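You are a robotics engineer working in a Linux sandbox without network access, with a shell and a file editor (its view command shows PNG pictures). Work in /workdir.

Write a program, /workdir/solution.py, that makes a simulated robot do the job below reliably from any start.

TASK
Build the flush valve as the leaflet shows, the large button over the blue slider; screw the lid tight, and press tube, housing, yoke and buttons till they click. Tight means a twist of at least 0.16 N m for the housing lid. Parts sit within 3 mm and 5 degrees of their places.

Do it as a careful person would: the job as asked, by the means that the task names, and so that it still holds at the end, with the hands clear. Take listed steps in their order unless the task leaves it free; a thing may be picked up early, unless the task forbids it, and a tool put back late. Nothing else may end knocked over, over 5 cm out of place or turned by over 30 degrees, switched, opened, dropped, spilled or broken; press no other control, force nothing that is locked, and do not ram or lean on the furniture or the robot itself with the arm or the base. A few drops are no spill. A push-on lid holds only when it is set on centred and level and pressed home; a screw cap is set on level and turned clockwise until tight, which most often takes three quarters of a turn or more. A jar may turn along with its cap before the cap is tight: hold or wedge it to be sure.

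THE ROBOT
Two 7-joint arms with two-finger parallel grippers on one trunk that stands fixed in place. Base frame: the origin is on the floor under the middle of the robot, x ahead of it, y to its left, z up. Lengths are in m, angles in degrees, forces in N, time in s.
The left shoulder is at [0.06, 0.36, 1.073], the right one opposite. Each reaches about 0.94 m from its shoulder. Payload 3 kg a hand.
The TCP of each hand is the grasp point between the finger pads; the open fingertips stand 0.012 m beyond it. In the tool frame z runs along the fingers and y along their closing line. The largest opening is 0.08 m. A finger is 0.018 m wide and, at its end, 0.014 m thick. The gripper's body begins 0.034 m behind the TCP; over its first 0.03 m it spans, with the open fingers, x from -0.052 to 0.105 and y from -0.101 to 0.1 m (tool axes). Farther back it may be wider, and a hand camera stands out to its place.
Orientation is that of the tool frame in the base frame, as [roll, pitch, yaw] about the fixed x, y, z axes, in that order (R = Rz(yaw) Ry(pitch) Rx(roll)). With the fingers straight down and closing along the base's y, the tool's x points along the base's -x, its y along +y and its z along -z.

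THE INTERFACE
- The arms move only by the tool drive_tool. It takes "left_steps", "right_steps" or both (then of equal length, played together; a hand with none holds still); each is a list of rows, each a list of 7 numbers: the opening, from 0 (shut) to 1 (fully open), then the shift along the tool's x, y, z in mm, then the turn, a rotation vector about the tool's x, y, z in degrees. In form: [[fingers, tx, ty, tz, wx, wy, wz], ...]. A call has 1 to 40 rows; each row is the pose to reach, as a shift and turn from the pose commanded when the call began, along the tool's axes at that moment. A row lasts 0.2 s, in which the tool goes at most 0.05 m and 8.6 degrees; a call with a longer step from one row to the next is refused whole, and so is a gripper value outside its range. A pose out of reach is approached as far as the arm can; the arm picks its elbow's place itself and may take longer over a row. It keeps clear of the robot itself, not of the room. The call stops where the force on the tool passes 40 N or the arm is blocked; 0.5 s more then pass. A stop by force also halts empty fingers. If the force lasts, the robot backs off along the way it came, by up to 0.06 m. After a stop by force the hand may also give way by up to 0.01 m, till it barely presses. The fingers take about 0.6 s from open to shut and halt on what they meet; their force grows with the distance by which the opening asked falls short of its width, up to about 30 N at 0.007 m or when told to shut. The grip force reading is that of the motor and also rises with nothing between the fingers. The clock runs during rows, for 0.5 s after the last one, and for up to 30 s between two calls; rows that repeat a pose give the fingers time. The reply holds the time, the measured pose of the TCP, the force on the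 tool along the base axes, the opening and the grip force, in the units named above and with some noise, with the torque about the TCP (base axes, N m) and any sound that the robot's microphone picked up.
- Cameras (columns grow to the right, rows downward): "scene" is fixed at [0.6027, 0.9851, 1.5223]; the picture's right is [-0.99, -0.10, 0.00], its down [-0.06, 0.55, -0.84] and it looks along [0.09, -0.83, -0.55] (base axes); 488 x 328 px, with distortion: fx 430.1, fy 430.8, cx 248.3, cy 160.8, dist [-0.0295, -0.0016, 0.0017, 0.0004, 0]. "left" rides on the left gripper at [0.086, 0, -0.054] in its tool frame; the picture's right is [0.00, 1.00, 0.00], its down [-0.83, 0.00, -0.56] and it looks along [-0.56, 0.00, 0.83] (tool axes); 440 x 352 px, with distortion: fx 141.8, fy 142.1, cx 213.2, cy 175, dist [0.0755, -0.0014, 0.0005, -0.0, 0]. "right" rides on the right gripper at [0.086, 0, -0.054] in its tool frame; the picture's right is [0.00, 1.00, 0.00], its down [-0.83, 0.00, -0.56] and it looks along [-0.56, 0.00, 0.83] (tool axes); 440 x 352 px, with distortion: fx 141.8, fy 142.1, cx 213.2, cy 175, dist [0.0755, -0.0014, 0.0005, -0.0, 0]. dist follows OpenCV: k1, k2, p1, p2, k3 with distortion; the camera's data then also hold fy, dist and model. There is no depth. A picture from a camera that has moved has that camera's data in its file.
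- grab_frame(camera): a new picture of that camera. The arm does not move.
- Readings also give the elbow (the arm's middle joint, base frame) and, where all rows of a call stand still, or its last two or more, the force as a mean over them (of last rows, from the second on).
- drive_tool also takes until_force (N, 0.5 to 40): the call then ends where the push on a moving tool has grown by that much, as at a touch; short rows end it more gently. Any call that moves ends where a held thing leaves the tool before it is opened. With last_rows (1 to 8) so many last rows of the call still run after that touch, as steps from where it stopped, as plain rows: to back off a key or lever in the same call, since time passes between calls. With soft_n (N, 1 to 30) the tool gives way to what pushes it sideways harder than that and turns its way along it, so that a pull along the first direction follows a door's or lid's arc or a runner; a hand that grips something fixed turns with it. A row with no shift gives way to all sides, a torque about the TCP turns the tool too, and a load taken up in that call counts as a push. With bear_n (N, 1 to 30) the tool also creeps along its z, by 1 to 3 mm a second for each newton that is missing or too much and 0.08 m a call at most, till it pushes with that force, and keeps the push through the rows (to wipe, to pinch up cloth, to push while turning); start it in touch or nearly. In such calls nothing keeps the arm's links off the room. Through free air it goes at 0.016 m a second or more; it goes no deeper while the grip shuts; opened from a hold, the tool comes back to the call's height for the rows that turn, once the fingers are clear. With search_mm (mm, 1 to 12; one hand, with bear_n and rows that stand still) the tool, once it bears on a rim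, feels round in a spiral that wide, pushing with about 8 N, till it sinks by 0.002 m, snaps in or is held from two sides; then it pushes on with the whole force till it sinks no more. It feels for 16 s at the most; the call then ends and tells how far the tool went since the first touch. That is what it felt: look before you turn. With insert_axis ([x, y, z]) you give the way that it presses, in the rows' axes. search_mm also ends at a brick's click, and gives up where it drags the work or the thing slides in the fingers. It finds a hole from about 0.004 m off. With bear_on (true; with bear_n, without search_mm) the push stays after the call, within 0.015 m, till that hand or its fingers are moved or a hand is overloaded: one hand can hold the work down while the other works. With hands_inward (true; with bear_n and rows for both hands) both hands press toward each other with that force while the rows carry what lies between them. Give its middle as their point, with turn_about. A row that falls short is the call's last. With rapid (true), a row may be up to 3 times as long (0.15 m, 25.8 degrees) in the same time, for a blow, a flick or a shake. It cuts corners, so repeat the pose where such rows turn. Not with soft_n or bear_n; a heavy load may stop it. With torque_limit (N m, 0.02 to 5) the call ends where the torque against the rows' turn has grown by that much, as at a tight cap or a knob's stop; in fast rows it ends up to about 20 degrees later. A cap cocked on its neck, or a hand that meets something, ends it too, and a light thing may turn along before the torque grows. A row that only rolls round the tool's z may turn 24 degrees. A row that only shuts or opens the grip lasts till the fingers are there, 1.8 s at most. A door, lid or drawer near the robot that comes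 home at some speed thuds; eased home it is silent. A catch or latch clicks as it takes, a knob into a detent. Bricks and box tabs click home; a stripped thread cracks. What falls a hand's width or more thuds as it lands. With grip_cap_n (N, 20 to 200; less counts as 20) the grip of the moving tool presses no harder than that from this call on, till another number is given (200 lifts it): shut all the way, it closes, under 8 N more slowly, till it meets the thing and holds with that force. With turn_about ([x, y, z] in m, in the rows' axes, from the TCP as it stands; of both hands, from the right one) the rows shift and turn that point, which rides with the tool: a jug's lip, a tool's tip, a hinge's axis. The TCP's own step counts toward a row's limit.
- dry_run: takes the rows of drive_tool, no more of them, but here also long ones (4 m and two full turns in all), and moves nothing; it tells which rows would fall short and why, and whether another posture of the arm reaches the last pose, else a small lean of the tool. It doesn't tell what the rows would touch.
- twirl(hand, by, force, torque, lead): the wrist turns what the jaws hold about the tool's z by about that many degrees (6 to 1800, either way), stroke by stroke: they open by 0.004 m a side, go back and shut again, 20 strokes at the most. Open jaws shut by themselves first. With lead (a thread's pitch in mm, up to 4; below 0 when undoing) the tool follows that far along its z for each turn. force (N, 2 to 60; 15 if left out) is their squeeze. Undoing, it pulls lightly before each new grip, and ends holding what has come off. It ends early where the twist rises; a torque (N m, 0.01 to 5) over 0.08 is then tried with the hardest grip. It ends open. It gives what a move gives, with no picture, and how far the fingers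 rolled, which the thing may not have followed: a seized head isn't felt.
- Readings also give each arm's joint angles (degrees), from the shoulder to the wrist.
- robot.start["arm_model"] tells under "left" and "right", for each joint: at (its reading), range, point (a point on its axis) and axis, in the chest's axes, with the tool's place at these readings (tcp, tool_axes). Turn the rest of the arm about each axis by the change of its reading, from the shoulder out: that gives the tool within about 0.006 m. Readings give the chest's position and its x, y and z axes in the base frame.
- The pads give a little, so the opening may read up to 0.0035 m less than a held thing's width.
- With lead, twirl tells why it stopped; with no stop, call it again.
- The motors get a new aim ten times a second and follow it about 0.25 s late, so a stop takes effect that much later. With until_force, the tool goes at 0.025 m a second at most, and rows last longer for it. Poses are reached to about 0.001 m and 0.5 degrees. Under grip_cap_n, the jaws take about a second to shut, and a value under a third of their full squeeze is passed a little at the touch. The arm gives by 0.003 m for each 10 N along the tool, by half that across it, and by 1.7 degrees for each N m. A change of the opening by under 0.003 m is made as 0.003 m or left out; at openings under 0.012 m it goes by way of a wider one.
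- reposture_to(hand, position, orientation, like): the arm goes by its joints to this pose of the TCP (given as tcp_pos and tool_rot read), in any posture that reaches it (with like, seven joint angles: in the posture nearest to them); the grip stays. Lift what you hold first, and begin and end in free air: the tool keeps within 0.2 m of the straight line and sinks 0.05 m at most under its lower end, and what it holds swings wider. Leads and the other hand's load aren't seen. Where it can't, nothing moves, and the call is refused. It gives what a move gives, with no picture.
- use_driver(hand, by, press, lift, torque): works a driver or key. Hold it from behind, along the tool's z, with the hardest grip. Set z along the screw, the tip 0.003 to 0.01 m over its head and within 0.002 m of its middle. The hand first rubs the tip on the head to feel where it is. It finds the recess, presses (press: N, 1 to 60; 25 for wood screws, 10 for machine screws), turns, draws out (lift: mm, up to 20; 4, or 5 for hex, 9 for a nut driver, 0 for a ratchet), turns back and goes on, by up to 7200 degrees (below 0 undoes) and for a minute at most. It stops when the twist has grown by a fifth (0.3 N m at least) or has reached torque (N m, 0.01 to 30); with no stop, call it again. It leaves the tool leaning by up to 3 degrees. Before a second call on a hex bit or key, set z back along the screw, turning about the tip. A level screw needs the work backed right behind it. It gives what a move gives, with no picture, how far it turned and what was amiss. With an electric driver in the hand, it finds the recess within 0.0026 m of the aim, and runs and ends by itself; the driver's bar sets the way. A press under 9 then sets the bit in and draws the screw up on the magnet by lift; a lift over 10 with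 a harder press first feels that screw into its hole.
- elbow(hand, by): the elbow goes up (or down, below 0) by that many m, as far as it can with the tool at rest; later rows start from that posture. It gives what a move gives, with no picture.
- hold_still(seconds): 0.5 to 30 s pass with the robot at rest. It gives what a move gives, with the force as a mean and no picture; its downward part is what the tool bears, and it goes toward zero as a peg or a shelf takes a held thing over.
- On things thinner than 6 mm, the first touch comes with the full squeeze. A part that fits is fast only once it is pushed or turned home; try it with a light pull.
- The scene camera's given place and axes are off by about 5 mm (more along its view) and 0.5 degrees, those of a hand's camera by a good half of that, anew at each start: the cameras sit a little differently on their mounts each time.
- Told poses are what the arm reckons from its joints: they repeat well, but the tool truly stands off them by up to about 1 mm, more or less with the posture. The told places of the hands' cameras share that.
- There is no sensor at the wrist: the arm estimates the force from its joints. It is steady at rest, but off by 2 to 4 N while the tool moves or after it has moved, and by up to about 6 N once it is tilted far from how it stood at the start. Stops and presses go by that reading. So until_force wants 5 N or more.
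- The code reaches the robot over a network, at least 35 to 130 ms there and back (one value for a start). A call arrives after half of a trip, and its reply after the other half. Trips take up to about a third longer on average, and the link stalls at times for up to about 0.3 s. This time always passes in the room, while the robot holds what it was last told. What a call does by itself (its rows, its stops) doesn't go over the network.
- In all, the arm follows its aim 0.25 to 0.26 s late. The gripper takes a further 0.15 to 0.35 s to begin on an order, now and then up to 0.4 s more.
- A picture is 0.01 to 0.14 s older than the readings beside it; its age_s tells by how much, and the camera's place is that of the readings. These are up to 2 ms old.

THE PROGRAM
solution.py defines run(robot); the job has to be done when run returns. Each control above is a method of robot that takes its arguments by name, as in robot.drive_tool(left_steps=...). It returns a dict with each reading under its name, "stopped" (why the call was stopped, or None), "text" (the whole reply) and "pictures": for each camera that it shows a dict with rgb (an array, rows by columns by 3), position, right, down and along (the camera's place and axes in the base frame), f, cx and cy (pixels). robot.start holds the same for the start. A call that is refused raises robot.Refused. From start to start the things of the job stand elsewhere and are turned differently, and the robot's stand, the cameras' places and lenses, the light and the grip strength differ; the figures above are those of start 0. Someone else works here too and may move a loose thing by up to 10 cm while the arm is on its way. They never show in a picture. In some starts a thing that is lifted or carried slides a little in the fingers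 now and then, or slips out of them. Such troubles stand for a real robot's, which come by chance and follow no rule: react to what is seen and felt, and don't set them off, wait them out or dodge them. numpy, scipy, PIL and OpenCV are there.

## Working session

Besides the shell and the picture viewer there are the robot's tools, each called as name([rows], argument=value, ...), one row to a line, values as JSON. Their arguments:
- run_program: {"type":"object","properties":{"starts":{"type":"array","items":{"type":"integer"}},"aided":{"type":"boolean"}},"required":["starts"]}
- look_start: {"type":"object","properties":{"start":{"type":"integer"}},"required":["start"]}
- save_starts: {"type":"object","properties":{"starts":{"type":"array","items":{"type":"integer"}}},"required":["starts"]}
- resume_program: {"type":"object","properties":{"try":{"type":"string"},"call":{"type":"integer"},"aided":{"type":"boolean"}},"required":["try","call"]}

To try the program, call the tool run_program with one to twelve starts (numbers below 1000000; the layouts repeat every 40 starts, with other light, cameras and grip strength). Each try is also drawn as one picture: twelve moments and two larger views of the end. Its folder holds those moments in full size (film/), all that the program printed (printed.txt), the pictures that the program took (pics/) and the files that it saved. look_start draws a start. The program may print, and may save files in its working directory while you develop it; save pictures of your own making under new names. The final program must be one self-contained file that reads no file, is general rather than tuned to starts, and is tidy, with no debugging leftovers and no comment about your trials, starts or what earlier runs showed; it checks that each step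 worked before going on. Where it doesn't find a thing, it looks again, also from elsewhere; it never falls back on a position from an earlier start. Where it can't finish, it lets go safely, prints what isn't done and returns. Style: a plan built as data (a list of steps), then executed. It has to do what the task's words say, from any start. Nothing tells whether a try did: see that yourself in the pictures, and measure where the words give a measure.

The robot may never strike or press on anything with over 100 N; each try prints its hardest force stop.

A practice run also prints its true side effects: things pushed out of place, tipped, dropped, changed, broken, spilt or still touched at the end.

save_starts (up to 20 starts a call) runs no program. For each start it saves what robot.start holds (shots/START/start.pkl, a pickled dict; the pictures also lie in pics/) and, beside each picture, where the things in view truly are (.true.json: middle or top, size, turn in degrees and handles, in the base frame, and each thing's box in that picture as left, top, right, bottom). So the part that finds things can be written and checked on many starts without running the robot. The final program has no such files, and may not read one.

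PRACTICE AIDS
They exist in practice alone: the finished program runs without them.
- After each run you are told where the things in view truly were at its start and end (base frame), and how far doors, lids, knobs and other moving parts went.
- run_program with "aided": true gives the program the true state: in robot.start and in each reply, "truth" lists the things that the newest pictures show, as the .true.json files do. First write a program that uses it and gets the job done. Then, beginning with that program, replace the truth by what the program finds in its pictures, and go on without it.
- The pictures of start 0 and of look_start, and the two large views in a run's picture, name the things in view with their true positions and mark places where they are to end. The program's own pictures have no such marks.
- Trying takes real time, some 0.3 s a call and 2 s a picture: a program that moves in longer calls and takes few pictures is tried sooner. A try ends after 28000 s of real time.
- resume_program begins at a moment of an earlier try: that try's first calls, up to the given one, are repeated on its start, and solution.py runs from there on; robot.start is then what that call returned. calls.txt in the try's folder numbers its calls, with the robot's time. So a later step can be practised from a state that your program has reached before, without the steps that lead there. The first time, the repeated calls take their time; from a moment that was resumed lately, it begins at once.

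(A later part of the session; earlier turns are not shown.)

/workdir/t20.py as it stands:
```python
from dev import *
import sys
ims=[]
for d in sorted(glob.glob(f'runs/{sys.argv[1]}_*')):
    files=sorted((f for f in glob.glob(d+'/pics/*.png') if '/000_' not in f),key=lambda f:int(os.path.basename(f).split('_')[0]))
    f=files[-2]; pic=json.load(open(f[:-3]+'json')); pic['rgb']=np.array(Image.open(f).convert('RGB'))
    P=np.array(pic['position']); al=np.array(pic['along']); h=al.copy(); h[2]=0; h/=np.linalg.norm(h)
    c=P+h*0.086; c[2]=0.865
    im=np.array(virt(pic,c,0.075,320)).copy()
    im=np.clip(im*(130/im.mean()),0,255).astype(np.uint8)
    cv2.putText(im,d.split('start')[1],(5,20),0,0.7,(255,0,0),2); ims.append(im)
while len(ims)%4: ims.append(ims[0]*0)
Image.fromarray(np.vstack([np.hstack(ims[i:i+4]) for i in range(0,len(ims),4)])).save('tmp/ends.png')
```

run_program(starts=[144,145,146,147,148,149,150,151,152,153,154,155])

```text
start 144: the program ran to its end; ended at 816 s after 448 calls; force stops 0; side effects: none; picture: runs/045_start144/film.png
truly, at the start (base frame, m): valve seat middle [0.702, -0.115, 0.761], turned -93.0 degrees; valve seal middle [0.637, 0.022, 0.748], turned -69.0 degrees; ring float middle [0.672, 0.149, 0.757], turned -62.0 degrees; guide post middle [0.833, -0.262, 0.788], turned -79.0 degrees; level slider middle [0.691, -0.198, 0.752], turned -115.0 degrees; guide post middle [0.844, -0.315, 0.788], turned -79.0 degrees; level slider middle [0.637, -0.229, 0.752], turned -62.0 degrees; lift tube middle [0.821, -0.201, 0.804], turned -79.0 degrees; valve housing middle [0.788, 0.052, 0.785], turned -68.0 degrees; housing lid middle [0.676, 0.232, 0.748], turned -111.0 degrees; button yoke middle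 [0.742, -0.456, 0.752], turned -92.0 degrees; large push button middle [0.602, -0.179, 0.749], turned -69.0 degrees; small push button middle [0.718, -0.258, 0.749], turned -122.0 degrees; post stand middle [0.833, -0.258, 0.754], turned -79.0 degrees
truly, at the end (base frame, m): valve seat middle [0.711, -0.112, 0.761], turned -164.0 degrees; valve seal middle [0.71, -0.111, 0.782], turned -160.0 degrees; ring float middle [0.71, -0.111, 0.813], turned -152.0 degrees; level slider middle [0.75, -0.101, 0.83], turned -166.0 degrees; guide post middle [0.671, -0.122, 0.844], turned -76.0 degrees; level slider middle [0.671, -0.122, 0.83], turned -165.0 degrees; lift tube middle [0.71, -0.111, 0.826], turned -134.0 degrees; valve housing middle [0.711, -0.112, 0.819], turned -165.0 degrees; housing lid middle [0.711, -0.112, 0.86], turned 158.0 degrees; button yoke middle [0.711, -0.112, 0.889], turned -166.0 degrees; large push button middle [0.723, -0.109, 0.902], turned -166.0 degrees; small push button middle [0.693, -0.116, 0.902], turned -166.0 degrees; worn cartridge middle [0.815, 0.92, 0.777], turned -110.0 degrees

start 145: the program ran to its end; ended at 877 s after 456 calls; force stops 0; side effects: none; picture: runs/045_start145/film.png
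truly, at the start (base frame, m): valve seat middle [0.716, -0.106, 0.761], turned -81.0 degrees; valve seal middle [0.577, 0.039, 0.748], turned -68.0 degrees; ring float middle [0.583, 0.159, 0.757], turned -94.0 degrees; guide post middle [0.843, -0.24, 0.788], turned -89.0 degrees; level slider middle [0.632, -0.238, 0.752], turned -108.0 degrees; guide post middle [0.844, -0.294, 0.788], turned -89.0 degrees; level slider middle [0.594, -0.195, 0.752], turned -74.0 degrees; lift tube middle [0.842, -0.178, 0.804], turned -89.0 degrees; valve housing middle [0.72, 0.119, 0.785], turned -100.0 degrees; housing lid middle [0.786, 0.226, 0.748], turned -97.0 degrees; button yoke middle [0.634, -0.436, 0.752], turned -103.0 degrees; large push button middle [0.699, -0.218, 0.749], turned -66.0 degrees; small push button middle [0.632, -0.333, 0.749], turned -121.0 degrees; post stand middle [0.843, -0.236, 0.754], turned -89.0 degrees
truly, at the end (base frame, m): valve seat middle [0.73, -0.099, 0.761], turned -152.0 degrees; level slider middle [0.766, -0.08, 0.83], turned -152.0 degrees; guide post middle [0.694, -0.117, 0.844], turned -63.0 degrees; level slider middle [0.694, -0.117, 0.83], turned -153.0 degrees; valve housing middle [0.73, -0.099, 0.819], turned -152.0 degrees; housing lid middle [0.73, -0.099, 0.86], turned 155.0 degrees; button yoke middle [0.73, -0.099, 0.889], turned -152.0 degrees; large push button middle [0.741, -0.093, 0.902], turned -152.0 degrees; small push button middle [0.714, -0.107, 0.902], turned -152.0 degrees; worn cartridge middle [0.815, 0.92, 0.777], turned -110.0 degrees
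install housing: the housing is not where it was

start 146: the program ran to its end; ended at 835 s after 440 calls; force stops 0; side effects: none; picture: runs/045_start146/film.png
truly, at the start (base frame, m): valve seat middle [0.749, -0.085, 0.761], turned -102.0 degrees; valve seal middle [0.581, 0.068, 0.748], turned -98.0 degrees; ring float middle [0.571, 0.164, 0.757], turned -84.0 degrees; guide post middle [0.821, -0.271, 0.788], turned -83.0 degrees; level slider middle [0.588, -0.152, 0.752], turned -133.0 degrees; guide post middle [0.828, -0.324, 0.788], turned -83.0 degrees; level slider middle [0.651, -0.307, 0.752], turned -72.0 degrees; lift tube middle [0.813, -0.209, 0.804], turned -83.0 degrees; valve housing middle [0.734, 0.077, 0.785], turned -64.0 degrees; housing lid middle [0.662, 0.279, 0.748], turned -104.0 degrees; button yoke middle [0.615, -0.4, 0.752], turned -60.0 degrees; large push button middle [0.74, -0.18, 0.749], turned -106.0 degrees; small push button middle [0.736, -0.341, 0.749], turned -116.0 degrees
truly, at the end (base frame, m): valve seat middle [0.758, -0.08, 0.761], turned -174.0 degrees; level slider middle [0.799, -0.076, 0.83], turned -174.0 degrees; guide post middle [0.717, -0.085, 0.844], turned -84.0 degrees; level slider middle [0.717, -0.085, 0.83], turned -174.0 degrees; valve housing middle [0.758, -0.08, 0.819], turned -174.0 degrees; housing lid middle [0.758, -0.08, 0.86], turned 142.0 degrees; button yoke middle [0.758, -0.08, 0.889], turned -174.0 degrees; large push button middle [0.771, -0.079, 0.902], turned 6.0 degrees; small push button middle [0.74, -0.082, 0.902], turned -174.0 degrees; worn cartridge middle [0.815, 0.92, 0.777], turned -110.0 degrees

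start 147: the program ran to its end; ended at 768 s after 421 calls; force stops 0; side effects: none; picture: runs/045_start147/film.png
truly, at the start (base frame, m): valve seat middle [0.737, -0.088, 0.761], turned -96.0 degrees; valve seal middle [0.6, -0.064, 0.748], turned -99.0 degrees; ring float middle [0.658, 0.088, 0.757], turned -63.0 degrees; guide post middle [0.808, -0.283, 0.788], turned -112.0 degrees; level slider middle [0.618, -0.207, 0.752], turned -98.0 degrees; guide post middle [0.788, -0.333, 0.788], turned -112.0 degrees; level slider middle [0.653, -0.319, 0.752], turned -97.0 degrees; lift tube middle [0.832, -0.225, 0.804], turned -112.0 degrees; valve housing middle [0.762, 0.035, 0.785], turned -116.0 degrees; housing lid middle [0.784, 0.148, 0.748], turned -57.0 degrees; button yoke middle [0.669, -0.436, 0.752], turned -98.0 degrees; large push button middle [0.669, -0.247, 0.749], turned -49.0 degrees; small push button middle [0.699, -0.299, 0.749], turned -98.0 degrees; post stand middle [0.81, -0.279, 0.754], turned -112.0 degrees
truly, at the end (base frame, m): valve seat middle [0.756, -0.077, 0.761], turned -168.0 degrees; valve seal middle [0.756, -0.078, 0.782], turned -177.0 degrees; guide post middle [0.796, -0.068, 0.844], turned -168.0 degrees; level slider middle [0.796, -0.069, 0.83], turned -168.0 degrees; guide post middle [0.716, -0.086, 0.844], turned -78.0 degrees; level slider middle [0.716, -0.086, 0.83], turned -167.0 degrees; lift tube middle [0.756, -0.078, 0.826], turned -170.0 degrees; valve housing middle [0.756, -0.077, 0.819], turned -167.0 degrees; housing lid middle [0.756, -0.077, 0.86], turned -125.0 degrees; button yoke middle [0.756, -0.077, 0.889], turned -168.0 degrees; large push button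 middle [0.768, -0.075, 0.902], turned -168.0 degrees; small push button middle [0.738, -0.081, 0.902], turned -168.0 degrees; worn cartridge middle [0.815, 0.92, 0.777], turned -110.0 degrees; post stand middle [0.81, -0.279, 0.754], turned -112.0 degrees

start 148: the program ran to its end; ended at 761 s after 408 calls; force stops 0; side effects: none; picture: runs/045_start148/film.png
truly, at the start (base frame, m): valve seat middle [0.677, -0.117, 0.761], turned -79.0 degrees; valve seal middle [0.66, 0.034, 0.748], turned -102.0 degrees; ring float middle [0.572, 0.041, 0.757], turned -108.0 degrees; guide post middle [0.8, -0.381, 0.788], turned -101.0 degrees; level slider middle [0.575, -0.23, 0.752], turned -117.0 degrees; guide post middle [0.79, -0.434, 0.788], turned -101.0 degrees; level slider middle [0.564, -0.295, 0.752], turned -91.0 degrees; lift tube middle [0.812, -0.32, 0.804], turned -101.0 degrees; valve housing middle [0.799, -0.006, 0.785], turned -59.0 degrees; housing lid middle [0.724, 0.189, 0.748], turned -113.0 degrees; button yoke middle [0.697, -0.399, 0.752], turned -83.0 degrees; large push button middle [0.672, -0.256, 0.749], turned -97.0 degrees; small push button middle [0.832, -0.21, 0.749], turned -71.0 degrees; post stand middle [0.801, -0.377, 0.754], turned -101.0 degrees; valve leaflet middle [1.013, -0.013, 0.873], turned -95.0 degrees
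truly, at the end (base frame, m): valve seat middle [0.684, -0.11, 0.761], turned -150.0 degrees; valve seal middle [0.685, -0.11, 0.782], turned -163.0 degrees; ring float middle [0.685, -0.11, 0.813], turned 165.0 degrees; guide post middle [0.72, -0.09, 0.844], turned -152.0 degrees; level slider middle [0.72, -0.09, 0.83], turned -150.0 degrees; guide post middle [0.649, -0.13, 0.844], turned -61.0 degrees; level slider middle [0.649, -0.13, 0.83], turned -152.0 degrees; lift tube middle [0.685, -0.11, 0.826], turned -150.0 degrees; valve housing middle [0.684, -0.11, 0.819], turned -151.0 degrees; housing lid middle [0.684, -0.11, 0.86], turned 156.0 degrees; button yoke middle [0.684, -0.11, 0.889], turned -151.0 degrees; large push button middle [0.695, -0.104, 0.902], turned 29.0 degrees; small push button middle [0.669, -0.119, 0.902], turned -151.0 degrees; post stand middle [0.801, -0.377, 0.754], turned -101.0 degrees; worn cartridge middle [0.815, 0.92, 0.777], turned -110.0 degrees

start 149: the program ran to its end; ended at 842 s after 437 calls; force stops 1, the hardest at 42 N; side effects: none; picture: runs/045_start149/film.png
truly, at the start (base frame, m): valve seat middle [0.706, -0.09, 0.761], turned -94.0 degrees; valve seal middle [0.63, 0.067, 0.748], turned -92.0 degrees; ring float middle [0.734, 0.177, 0.757], turned -57.0 degrees; guide post middle [0.811, -0.273, 0.788], turned -59.0 degrees; level slider middle [0.604, -0.213, 0.752], turned -133.0 degrees; guide post middle [0.838, -0.319, 0.788], turned -59.0 degrees; level slider middle [0.708, -0.24, 0.752], turned -117.0 degrees; lift tube middle [0.779, -0.219, 0.804], turned -59.0 degrees; valve housing middle [0.746, 0.061, 0.785], turned -114.0 degrees; housing lid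 middle [0.791, 0.284, 0.748], turned -79.0 degrees; button yoke middle [0.76, -0.472, 0.752], turned -120.0 degrees; large push button middle [0.598, -0.11, 0.749], turned -89.0 degrees; small push button middle [0.675, -0.324, 0.749], turned -128.0 degrees; post stand middle [0.809, -0.269, 0.754], turned -59.0 degrees
truly, at the end (base frame, m): valve seat middle [0.721, -0.081, 0.761], turned -165.0 degrees; level slider middle [0.76, -0.071, 0.83], turned -165.0 degrees; guide post middle [0.681, -0.091, 0.844], turned -75.0 degrees; level slider middle [0.681, -0.091, 0.83], turned -166.0 degrees; lift tube middle [0.72, -0.081, 0.826], turned -121.0 degrees; valve housing middle [0.721, -0.081, 0.819], turned -165.0 degrees; housing lid middle [0.721, -0.081, 0.86], turned 175.0 degrees; button yoke middle [0.721, -0.081, 0.889], turned -165.0 degrees; large push button middle [0.733, -0.078, 0.902], turned -166.0 degrees; small push button middle [0.703, -0.086, 0.902], turned 14.0 degrees; worn cartridge middle [0.815, 0.92, 0.777], turned -110.0 degrees; post stand middle [0.809, -0.269, 0.754], turned -59.0 degrees

start 150: the program ran to its end; ended at 731 s after 406 calls; force stops 0; side effects: none; picture: runs/045_start150/film.png
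truly, at the start (base frame, m): valve seat middle [0.716, -0.044, 0.761], turned -83.0 degrees; valve seal middle [0.684, 0.089, 0.748], turned -76.0 degrees; ring float middle [0.608, 0.066, 0.757], turned -121.0 degrees; guide post middle [0.807, -0.332, 0.788], turned -88.0 degrees; level slider middle [0.65, -0.215, 0.752], turned -69.0 degrees; guide post middle [0.809, -0.386, 0.788], turned -88.0 degrees; level slider middle [0.596, -0.286, 0.752], turned -51.0 degrees; lift tube middle [0.805, -0.27, 0.804], turned -88.0 degrees; valve housing middle [0.761, 0.103, 0.785], turned -93.0 degrees; housing lid middle [0.637, 0.281, 0.748], turned -71.0 degrees; button yoke middle [0.684, -0.393, 0.752], turned -61.0 degrees; large push button middle [0.649, -0.136, 0.749], turned -53.0 degrees; small push button middle [0.661, -0.3, 0.749], turned -118.0 degrees; post stand middle [0.807, -0.328, 0.754], turned -88.0 degrees
truly, at the end (base frame, m): valve seat middle [0.725, -0.037, 0.761], turned -155.0 degrees; valve seal middle [0.725, -0.037, 0.782], turned -155.0 degrees; ring float middle [0.726, -0.038, 0.813], turned 158.0 degrees; level slider middle [0.761, -0.019, 0.83], turned -155.0 degrees; guide post middle [0.688, -0.055, 0.844], turned -64.0 degrees; level slider middle [0.688, -0.055, 0.83], turned -154.0 degrees; valve housing middle [0.725, -0.037, 0.819], turned -154.0 degrees; housing lid middle [0.725, -0.037, 0.86], turned -166.0 degrees; button yoke middle [0.725, -0.037, 0.889], turned -154.0 degrees; large push button middle [0.736, -0.032, 0.902], turned 25.0 degrees; small push button middle [0.708, -0.045, 0.902], turned -155.0 degrees; post stand middle [0.807, -0.328, 0.754], turned -88.0 degrees

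start 151: the program ran to its end; ended at 836 s after 440 calls; force stops 0; side effects: none; picture: runs/045_start151/film.png
truly, at the start (base frame, m): valve seat middle [0.698, -0.04, 0.761], turned -81.0 degrees; valve seal middle [0.558, 0.077, 0.748], turned -92.0 degrees; ring float middle [0.635, 0.145, 0.757], turned -88.0 degrees; guide post middle [0.804, -0.374, 0.788], turned -109.0 degrees; level slider middle [0.71, -0.154, 0.752], turned -76.0 degrees; guide post middle [0.787, -0.425, 0.788], turned -109.0 degrees; level slider middle [0.657, -0.208, 0.752], turned -72.0 degrees; lift tube middle [0.824, -0.315, 0.804], turned -109.0 degrees; valve housing middle [0.733, 0.095, 0.785], turned -56.0 degrees; housing lid middle [0.726, 0.291, 0.748], turned -106.0 degrees; button yoke middle [0.69, -0.442, 0.752], turned -107.0 degrees; large push button middle [0.765, -0.221, 0.749], turned -118.0 degrees; small push button middle [0.607, -0.267, 0.749], turned -79.0 degrees; post stand middle [0.806, -0.37, 0.754], turned -109.0 degrees
truly, at the end (base frame, m): valve seat middle [0.709, -0.031, 0.761], turned -152.0 degrees; valve seal middle [0.709, -0.031, 0.782], turned 177.0 degrees; guide post middle [0.746, -0.013, 0.844], turned -153.0 degrees; level slider middle [0.745, -0.013, 0.83], turned -153.0 degrees; guide post middle [0.672, -0.05, 0.844], turned -63.0 degrees; level slider middle [0.672, -0.05, 0.83], turned -153.0 degrees; lift tube middle [0.709, -0.031, 0.826], turned -152.0 degrees; valve housing middle [0.709, -0.031, 0.819], turned -153.0 degrees; housing lid middle [0.709, -0.031, 0.86], turned 149.0 degrees; button yoke middle [0.709, -0.031, 0.889], turned -154.0 degrees; large push button middle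 [0.72, -0.026, 0.902], turned -154.0 degrees; small push button middle [0.693, -0.039, 0.902], turned 27.0 degrees; post stand middle [0.806, -0.37, 0.754], turned -109.0 degrees
install lid: the lid is not where it was

start 152: the program ran to its end; ended at 843 s after 437 calls; force stops 0; side effects: none; picture: runs/045_start152/film.png
truly, at the start (base frame, m): valve seat middle [0.704, -0.041, 0.761], turned -100.0 degrees; valve seal middle [0.679, 0.069, 0.748], turned -115.0 degrees; ring float middle [0.6, 0.004, 0.757], turned -112.0 degrees; guide post middle [0.799, -0.241, 0.788], turned -98.0 degrees; level slider middle [0.601, -0.225, 0.752], turned -130.0 degrees; guide post middle [0.792, -0.295, 0.788], turned -98.0 degrees; level slider middle [0.748, -0.352, 0.752], turned -83.0 degrees; lift tube middle [0.807, -0.18, 0.804], turned -98.0 degrees; valve housing middle [0.796, 0.111, 0.785], turned -42.0 degrees; housing lid middle [0.643, 0.282, 0.748], turned -80.0 degrees; button yoke middle [0.672, -0.44, 0.752], turned -72.0 degrees; large push button middle [0.708, -0.135, 0.749], turned -113.0 degrees; small push button middle [0.67, -0.307, 0.749], turned -113.0 degrees
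truly, at the end (base frame, m): valve seat middle [0.717, -0.03, 0.761], turned -173.0 degrees; valve seal middle [0.717, -0.031, 0.782], turned -123.0 degrees; ring float middle [0.718, -0.031, 0.813], turned 165.0 degrees; guide post middle [0.757, -0.025, 0.844], turned 7.0 degrees; level slider middle [0.757, -0.025, 0.83], turned -173.0 degrees; level slider middle [0.676, -0.035, 0.83], turned -173.0 degrees; lift tube middle [0.717, -0.031, 0.826], turned -158.0 degrees; valve housing middle [0.717, -0.03, 0.819], turned -173.0 degrees; housing lid middle [0.717, -0.03, 0.86], turned -177.0 degrees; button yoke middle [0.717, -0.03, 0.889], turned -173.0 degrees; large push button middle [0.729, -0.029, 0.902], turned -173.0 degrees; small push button middle [0.699, -0.032, 0.902], turned -174.0 degrees

start 153: the program ran to its end; ended at 856 s after 458 calls; force stops 0; side effects: none; picture: runs/045_start153/film.png
truly, at the start (base frame, m): valve seat middle [0.679, -0.11, 0.761], turned -118.0 degrees; valve seal middle [0.675, 0.014, 0.748], turned -80.0 degrees; ring float middle [0.618, 0.161, 0.757], turned -105.0 degrees; guide post middle [0.817, -0.271, 0.788], turned -101.0 degrees; level slider middle [0.712, -0.248, 0.752], turned -73.0 degrees; guide post middle [0.807, -0.324, 0.788], turned -101.0 degrees; level slider middle [0.624, -0.346, 0.752], turned -83.0 degrees; lift tube middle [0.828, -0.21, 0.804], turned -101.0 degrees; valve housing middle [0.778, 0.136, 0.785], turned -62.0 degrees; housing lid middle [0.62, 0.279, 0.748], turned -70.0 degrees; button yoke middle [0.727, -0.462, 0.752], turned -58.0 degrees; large push button middle [0.795, -0.129, 0.749], turned -97.0 degrees; small push button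 middle [0.595, -0.224, 0.749], turned -87.0 degrees; post stand middle [0.817, -0.267, 0.754], turned -101.0 degrees
truly, at the end (base frame, m): valve seat middle [0.686, -0.107, 0.761], turned 171.0 degrees; valve seal middle [0.685, -0.107, 0.782], turned -164.0 degrees; ring float middle [0.685, -0.108, 0.813], turned 155.0 degrees; guide post middle [0.726, -0.114, 0.844], turned -9.0 degrees; level slider middle [0.726, -0.114, 0.83], turned 171.0 degrees; guide post middle [0.645, -0.101, 0.844], turned -99.0 degrees; level slider middle [0.645, -0.101, 0.83], turned 171.0 degrees; lift tube middle [0.685, -0.107, 0.826], turned -160.0 degrees; valve housing middle [0.686, -0.107, 0.819], turned 171.0 degrees; housing lid middle [0.686, -0.107, 0.86], turned -165.0 degrees; button yoke middle [0.686, -0.107, 0.889], turned 171.0 degrees; large push button middle [0.698, -0.109, 0.902], turned 172.0 degrees; small push button middle [0.668, -0.105, 0.902], turned 171.0 degrees; worn cartridge middle [0.815, 0.92, 0.777], turned -110.0 degrees
install yoke: the yoke is not where it was

start 154: the program ran to its end; ended at 841 s after 434 calls; force stops 1, the hardest at 42 N; side effects: none; picture: runs/045_start154/film.png
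truly, at the start (base frame, m): valve seat middle [0.688, -0.044, 0.761], turned -109.0 degrees; valve seal middle [0.719, 0.104, 0.748], turned -74.0 degrees; ring float middle [0.583, 0.165, 0.757], turned -92.0 degrees; guide post middle [0.841, -0.35, 0.788], turned -109.0 degrees; level slider middle [0.627, -0.225, 0.752], turned -133.0 degrees; guide post middle [0.823, -0.401, 0.788], turned -109.0 degrees; level slider middle [0.66, -0.268, 0.752], turned -87.0 degrees; lift tube middle [0.862, -0.291, 0.804], turned -109.0 degrees; valve housing middle [0.836, 0.118, 0.785], turned -70.0 degrees; housing lid middle [0.71, 0.209, 0.748], turned -114.0 degrees; button yoke middle [0.63, -0.434, 0.752], turned -90.0 degrees; large push button middle [0.745, -0.169, 0.749], turned -76.0 degrees; small push button middle [0.71, -0.312, 0.749], turned -107.0 degrees
truly, at the end (base frame, m): valve seat middle [0.703, -0.033, 0.761], turned -176.0 degrees; valve seal middle [0.704, -0.033, 0.782], turned -147.0 degrees; ring float middle [0.703, -0.033, 0.813], turned -176.0 degrees; guide post middle [0.744, -0.03, 0.844], turned 4.0 degrees; level slider middle [0.745, -0.029, 0.83], turned -175.0 degrees; guide post middle [0.663, -0.036, 0.844], turned -86.0 degrees; level slider middle [0.663, -0.036, 0.83], turned -175.0 degrees; lift tube middle [0.704, -0.033, 0.826], turned -161.0 degrees; valve housing middle [0.703, -0.033, 0.819], turned -175.0 degrees; housing lid middle [0.703, -0.033, 0.86], turned 161.0 degrees; button yoke middle [0.703, -0.033, 0.889], turned -176.0 degrees; large push button middle [0.716, -0.032, 0.902], turned 4.0 degrees; small push button middle [0.686, -0.034, 0.902], turned -176.0 degrees; post stand middle [0.842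, -0.346, 0.754], turned -109.0 degrees

start 155: the program ran to its end; ended at 817 s after 427 calls; force stops 0; side effects: none; picture: runs/045_start155/film.png
truly, at the start (base frame, m): valve seat middle [0.692, -0.11, 0.761], turned -96.0 degrees; valve seal middle [0.58, -0.029, 0.748], turned -112.0 degrees; ring float middle [0.569, 0.044, 0.757], turned -94.0 degrees; guide post middle [0.871, -0.352, 0.788], turned -127.0 degrees; level slider middle [0.585, -0.099, 0.752], turned -109.0 degrees; guide post middle [0.838, -0.395, 0.788], turned -127.0 degrees; level slider middle [0.569, -0.3, 0.752], turned -102.0 degrees; lift tube middle [0.908, -0.302, 0.804], turned -127.0 degrees; valve housing middle [0.754, 0.057, 0.785], turned -107.0 degrees; housing lid middle [0.678, 0.222, 0.748], turned -129.0 degrees; button yoke middle [0.721, -0.42, 0.752], turned -97.0 degrees; large push button middle [0.756, -0.217, 0.749], turned -83.0 degrees; small push button middle [0.651, -0.221, 0.749], turned -73.0 degrees; post stand middle [0.873, -0.349, 0.754], turned -127.0 degrees
truly, at the end (base frame, m): valve seat middle [0.702, -0.103, 0.761], turned -165.0 degrees; valve seal middle [0.702, -0.103, 0.782], turned 173.0 degrees; level slider middle [0.741, -0.092, 0.83], turned -164.0 degrees; guide post middle [0.663, -0.114, 0.844], turned -74.0 degrees; level slider middle [0.662, -0.113, 0.83], turned -164.0 degrees; valve housing middle [0.702, -0.103, 0.819], turned -164.0 degrees; housing lid middle [0.702, -0.103, 0.86], turned 142.0 degrees; button yoke middle [0.702, -0.103, 0.889], turned -165.0 degrees; large push button middle [0.714, -0.1, 0.902], turned 15.0 degrees; small push button middle [0.685, -0.108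, 0.902], turned -165.0 degrees; post stand middle [0.873, -0.349, 0.754], turned -127.0 degrees; worn cartridge middle [0.815, 0.92, 0.777], turned -110.0 degrees
```

```bash
cd /workdir; python3 t20.py 045; for s in 149 154; do grep -n -i "stop" runs/045_start$s/calls.txt | head; done; tail -n 3 runs/045_start1*/printed.txt
```

```text
==> runs/045_start144/printed.txt <==

==> runs/045_start145/printed.txt <==
install housing: the housing is not where it was

==> runs/045_start146/printed.txt <==

==> runs/045_start147/printed.txt <==

==> runs/045_start148/printed.txt <==

==> runs/045_start149/printed.txt <==

==> runs/045_start150/printed.txt <==

==> runs/045_start151/printed.txt <==
install lid: the lid is not where it was

==> runs/045_start152/printed.txt <==

==> runs/045_start153/printed.txt <==
install yoke: the yoke is not where it was

==> runs/045_start154/printed.txt <==

==> runs/045_start155/printed.txt <==
```

View /workdir/tmp/ends.png

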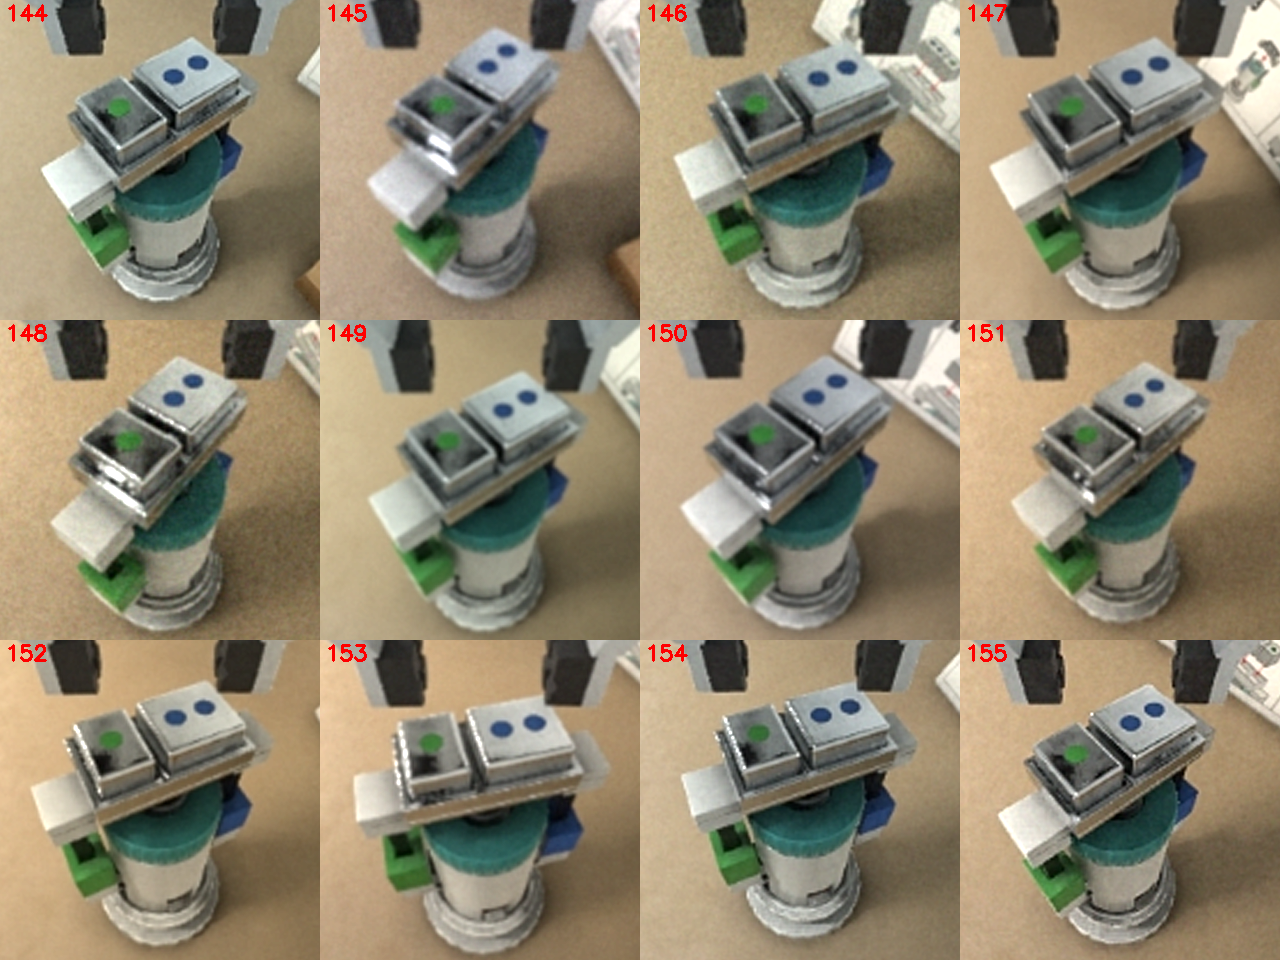

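View /workdir/runs/045_start149/film.png

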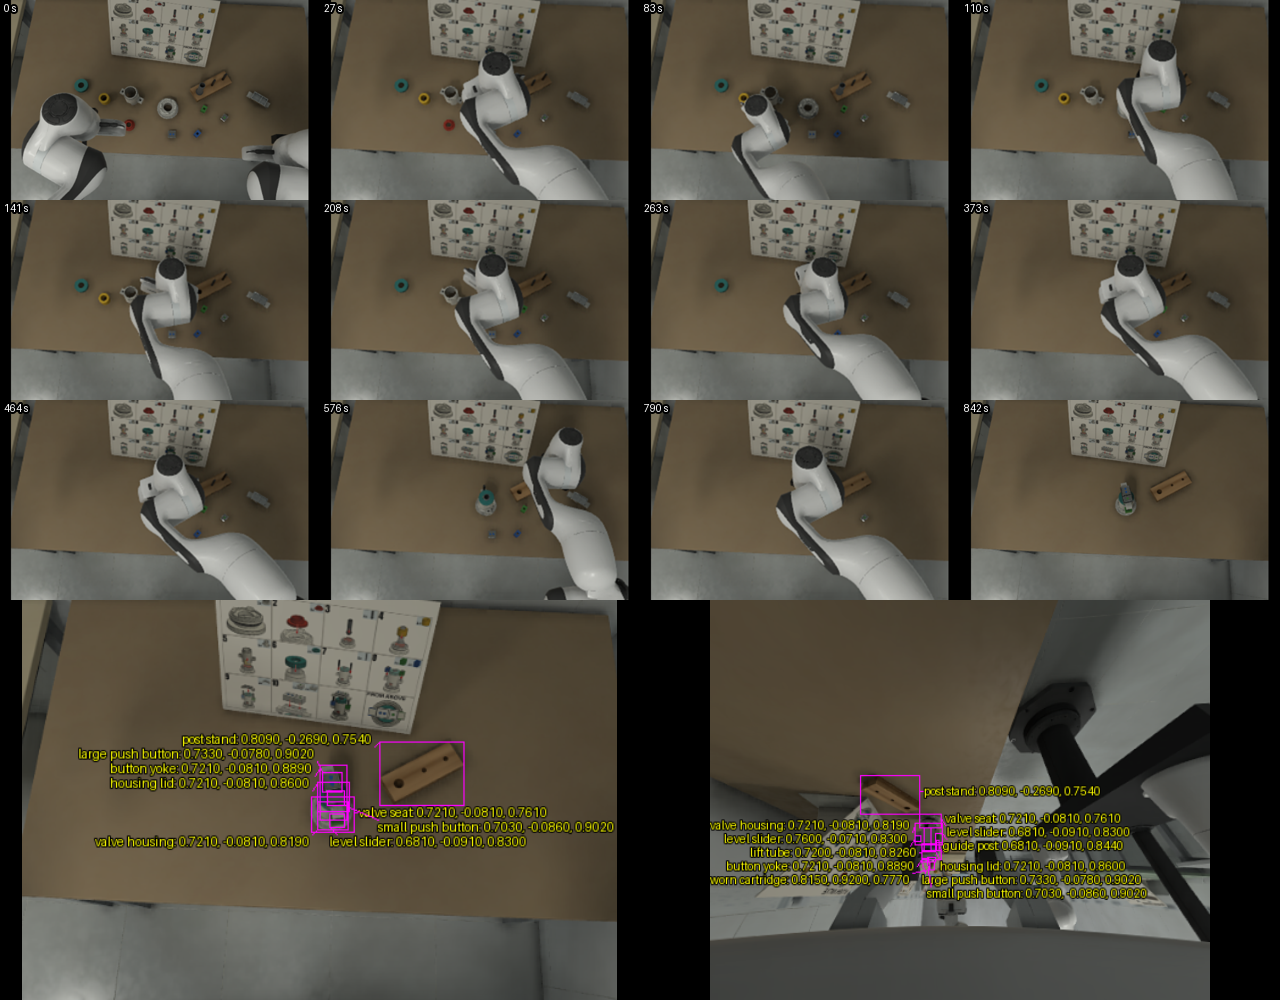

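```bash
cd /workdir; for f in runs/0[234]*/trace.txt; do awk -v f=${f:5:13} '/^[A-Z]/{s=$1" "$2} /^   #.* S [0-9]/ && !/touch/ && !/left the/{print f, s, $0}' $f; done | cut -c1-230 | tail -20
```

```text
029_start90/t STROKE cpu173    #395 t877 r n34 {'bear_n': 23, 'torque_limit': 0.18} p[0.7035, -0.0526, 0.8732] F[0.3, -0.2, -0.1] Tz-0.02 w0.0573 q43,18,-15,52,-133  S 5 the torque grew by the amount asked; the commanded pose 
029_start90/t STROKE cpu179    #423 t928 r n34 {'bear_n': 23, 'torque_limit': 0.18} p[0.7084, -0.0507, 0.8731] F[-0.4, -1.3, 2.8] Tz0.06 w0.0563 q45,20,-18,53,-139  S 4 the torque grew by the amount asked; the commanded pose 
029_start90/t STROKE cpu186    #451 t980 r n34 {'bear_n': 23, 'torque_limit': 0.18} p[0.7123, -0.0507, 0.872] F[1.0, 0.3, 0.9] Tz-0.15 w0.0566 q46,24,-21,55,-151  S 3 the torque grew by the amount asked; the commanded pose 
029_start90/t STROKE cpu193    #479 t1033 r n34 {'bear_n': 23, 'torque_limit': 0.18} p[0.7158, -0.0485, 0.8712] F[-0.2, -2.1, 1.9] Tz-0.05 w0.057 q46,18,-17,54,-113  S 7 the torque grew by the amount asked; the commanded pose 
029_start91/t STROKE cpu24    #195 t392 r n34 {'bear_n': 23, 'torque_limit': 0.18} p[0.7021, -0.0387, 0.8787] F[-0.2, -1.1, 1.8] Tz0.03 w0.0562 q44,21,-19,54,-46  S 16 the torque grew by the amount asked; the commanded pose
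029_start91/t STROKE cpu37    #238 t484 r n34 {'bear_n': 23, 'torque_limit': 0.18} p[0.7088, -0.0348, 0.8758] F[-2.4, -0.7, 1.8] Tz0.07 w0.057 q44,9,-8,53,-77  S 12 the torque grew by the amount asked; the commanded pose
029_start91/t STROKE cpu44    #266 t541 r n34 {'bear_n': 23, 'torque_limit': 0.18} p[0.7124, -0.0328, 0.8756] F[-0.6, -4.2, 1.7] Tz0.0 w0.057 q48,25,-22,56,-152  S 3 the torque grew by the amount asked; the commanded pose 
029_start91/t STROKE cpu56    #308 t625 r n34 {'bear_n': 23, 'torque_limit': 0.18} p[0.7184, -0.0289, 0.8723] F[-2.4, -1.9, 0.7] Tz0.06 w0.0566 q49,25,-23,56,-150  S 3 the torque grew by the amount asked; the commanded pose 
029_start91/t STROKE cpu63    #336 t684 r n34 {'bear_n': 23, 'torque_limit': 0.18} p[0.7237, -0.0267, 0.8707] F[-2.7, -2.2, 1.7] Tz0.07 w0.057 q48,1,-1,55,-14  S 22 the torque grew by the amount asked; the commanded pose
029_start92/t STROKE cpu35    #220 t447 r n34 {'bear_n': 23, 'torque_limit': 0.18} p[0.7189, -0.0724, 0.876] F[-1.0, 0.2, 0.5] Tz0.05 w0.0563 q44,18,-16,54,-125  S 6 the torque grew by the amount asked; the commanded pose 
029_start92/t STROKE cpu42    #248 t503 r n34 {'bear_n': 23, 'torque_limit': 0.18} p[0.7225, -0.0717, 0.8756] F[-0.7, -0.2, 1.3] Tz0.24 w0.0565 q45,18,-16,54,-121  S 6 the torque grew by the amount asked; the commanded pose 
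029_start92/t STROKE cpu50    #276 t565 r n34 {'bear_n': 23, 'torque_limit': 0.18} p[0.7271, -0.0697, 0.8725] F[-1.5, 0.0, 0.9] Tz0.15 w0.0565 q44,-5,4,53,9  S 24 the torque grew by the amount asked; the commanded pose
029_start92/t STROKE cpu57    #303 t624 r n34 {'bear_n': 23, 'torque_limit': 0.18} p[0.734, -0.0679, 0.871] F[-0.7, -2.6, 0.6] Tz-0.05 w0.0563 q46,-1,1,53,-10  S 22 the torque grew by the amount asked; the commanded pose
032_start100/ INSERT housing    #171 t324 r n30 {'until_force': 38} p[0.7165, -0.0867, 0.8489] F[1.2, 0.8, 4.9] Tz-0.12 w0.0568 q44,5,-4,49,-90  S 22 the force on the tool passed its limit at 40 N (the rea
032_start100/ INSERT housing    #175 t342 r n18 {'until_force': 38} p[0.7187, -0.0854, 0.8402] F[-1.5, -1.1, 7.4] Tz-0.08 w0.0568 q45,5,-5,49,-90  S 8 the force on the tool passed its limit at 42 N (the read
032_start101/ TAKE post    #297 t573 r n1  p[0.8576, -0.2587, 0.8259] F[0.2, -0.1, 2.5] Tz0.03 w0.0072 q67,3,6,60,-67  S 1 the force on the tool passed its limit at 55 N (the read
032_start97/t INSERT housing    #136 t254 r n27 {'until_force': 30} p[0.7406, -0.0424, 0.8412] F[0.1, -0.8, 2.9] Tz0.18 w0.057 q49,-11,4,40,33 ['heard: snap'] S 24 the force on the tool passed its limit at 41 N (the rea
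032_start98/t INSERT housing    #144 t285 r n26 {'until_force': 30} p[0.7332, -0.0395, 0.8465] F[-1.2, 0.6, 3.1] Tz-0.01 w0.057 q51,-4,3,54,82 ['heard: snap'] S 19 the force on the tool passed its limit at 41 N (the rea
033_start106/ TAKE yoke    #502 t916 r n1  p[0.6151, -0.4009, 0.7573] F[-0.3, 1.0, 0.8] Tz-0.11 w0.0359 q35,9,-14,23,-114  S 1 the force on the tool passed its limit at 40 N (the read
037_start109/ INSERT housing    #280 t539 r n27 {'until_force': 30} p[0.7666, -0.1088, 0.8447] F[0.4, -0.5, 1.1] Tz0.07 w0.0569 q55,23,-14,57,-94 ['heard: snap'] S 19 the force on the tool passed its limit at 40 N (the rea
```

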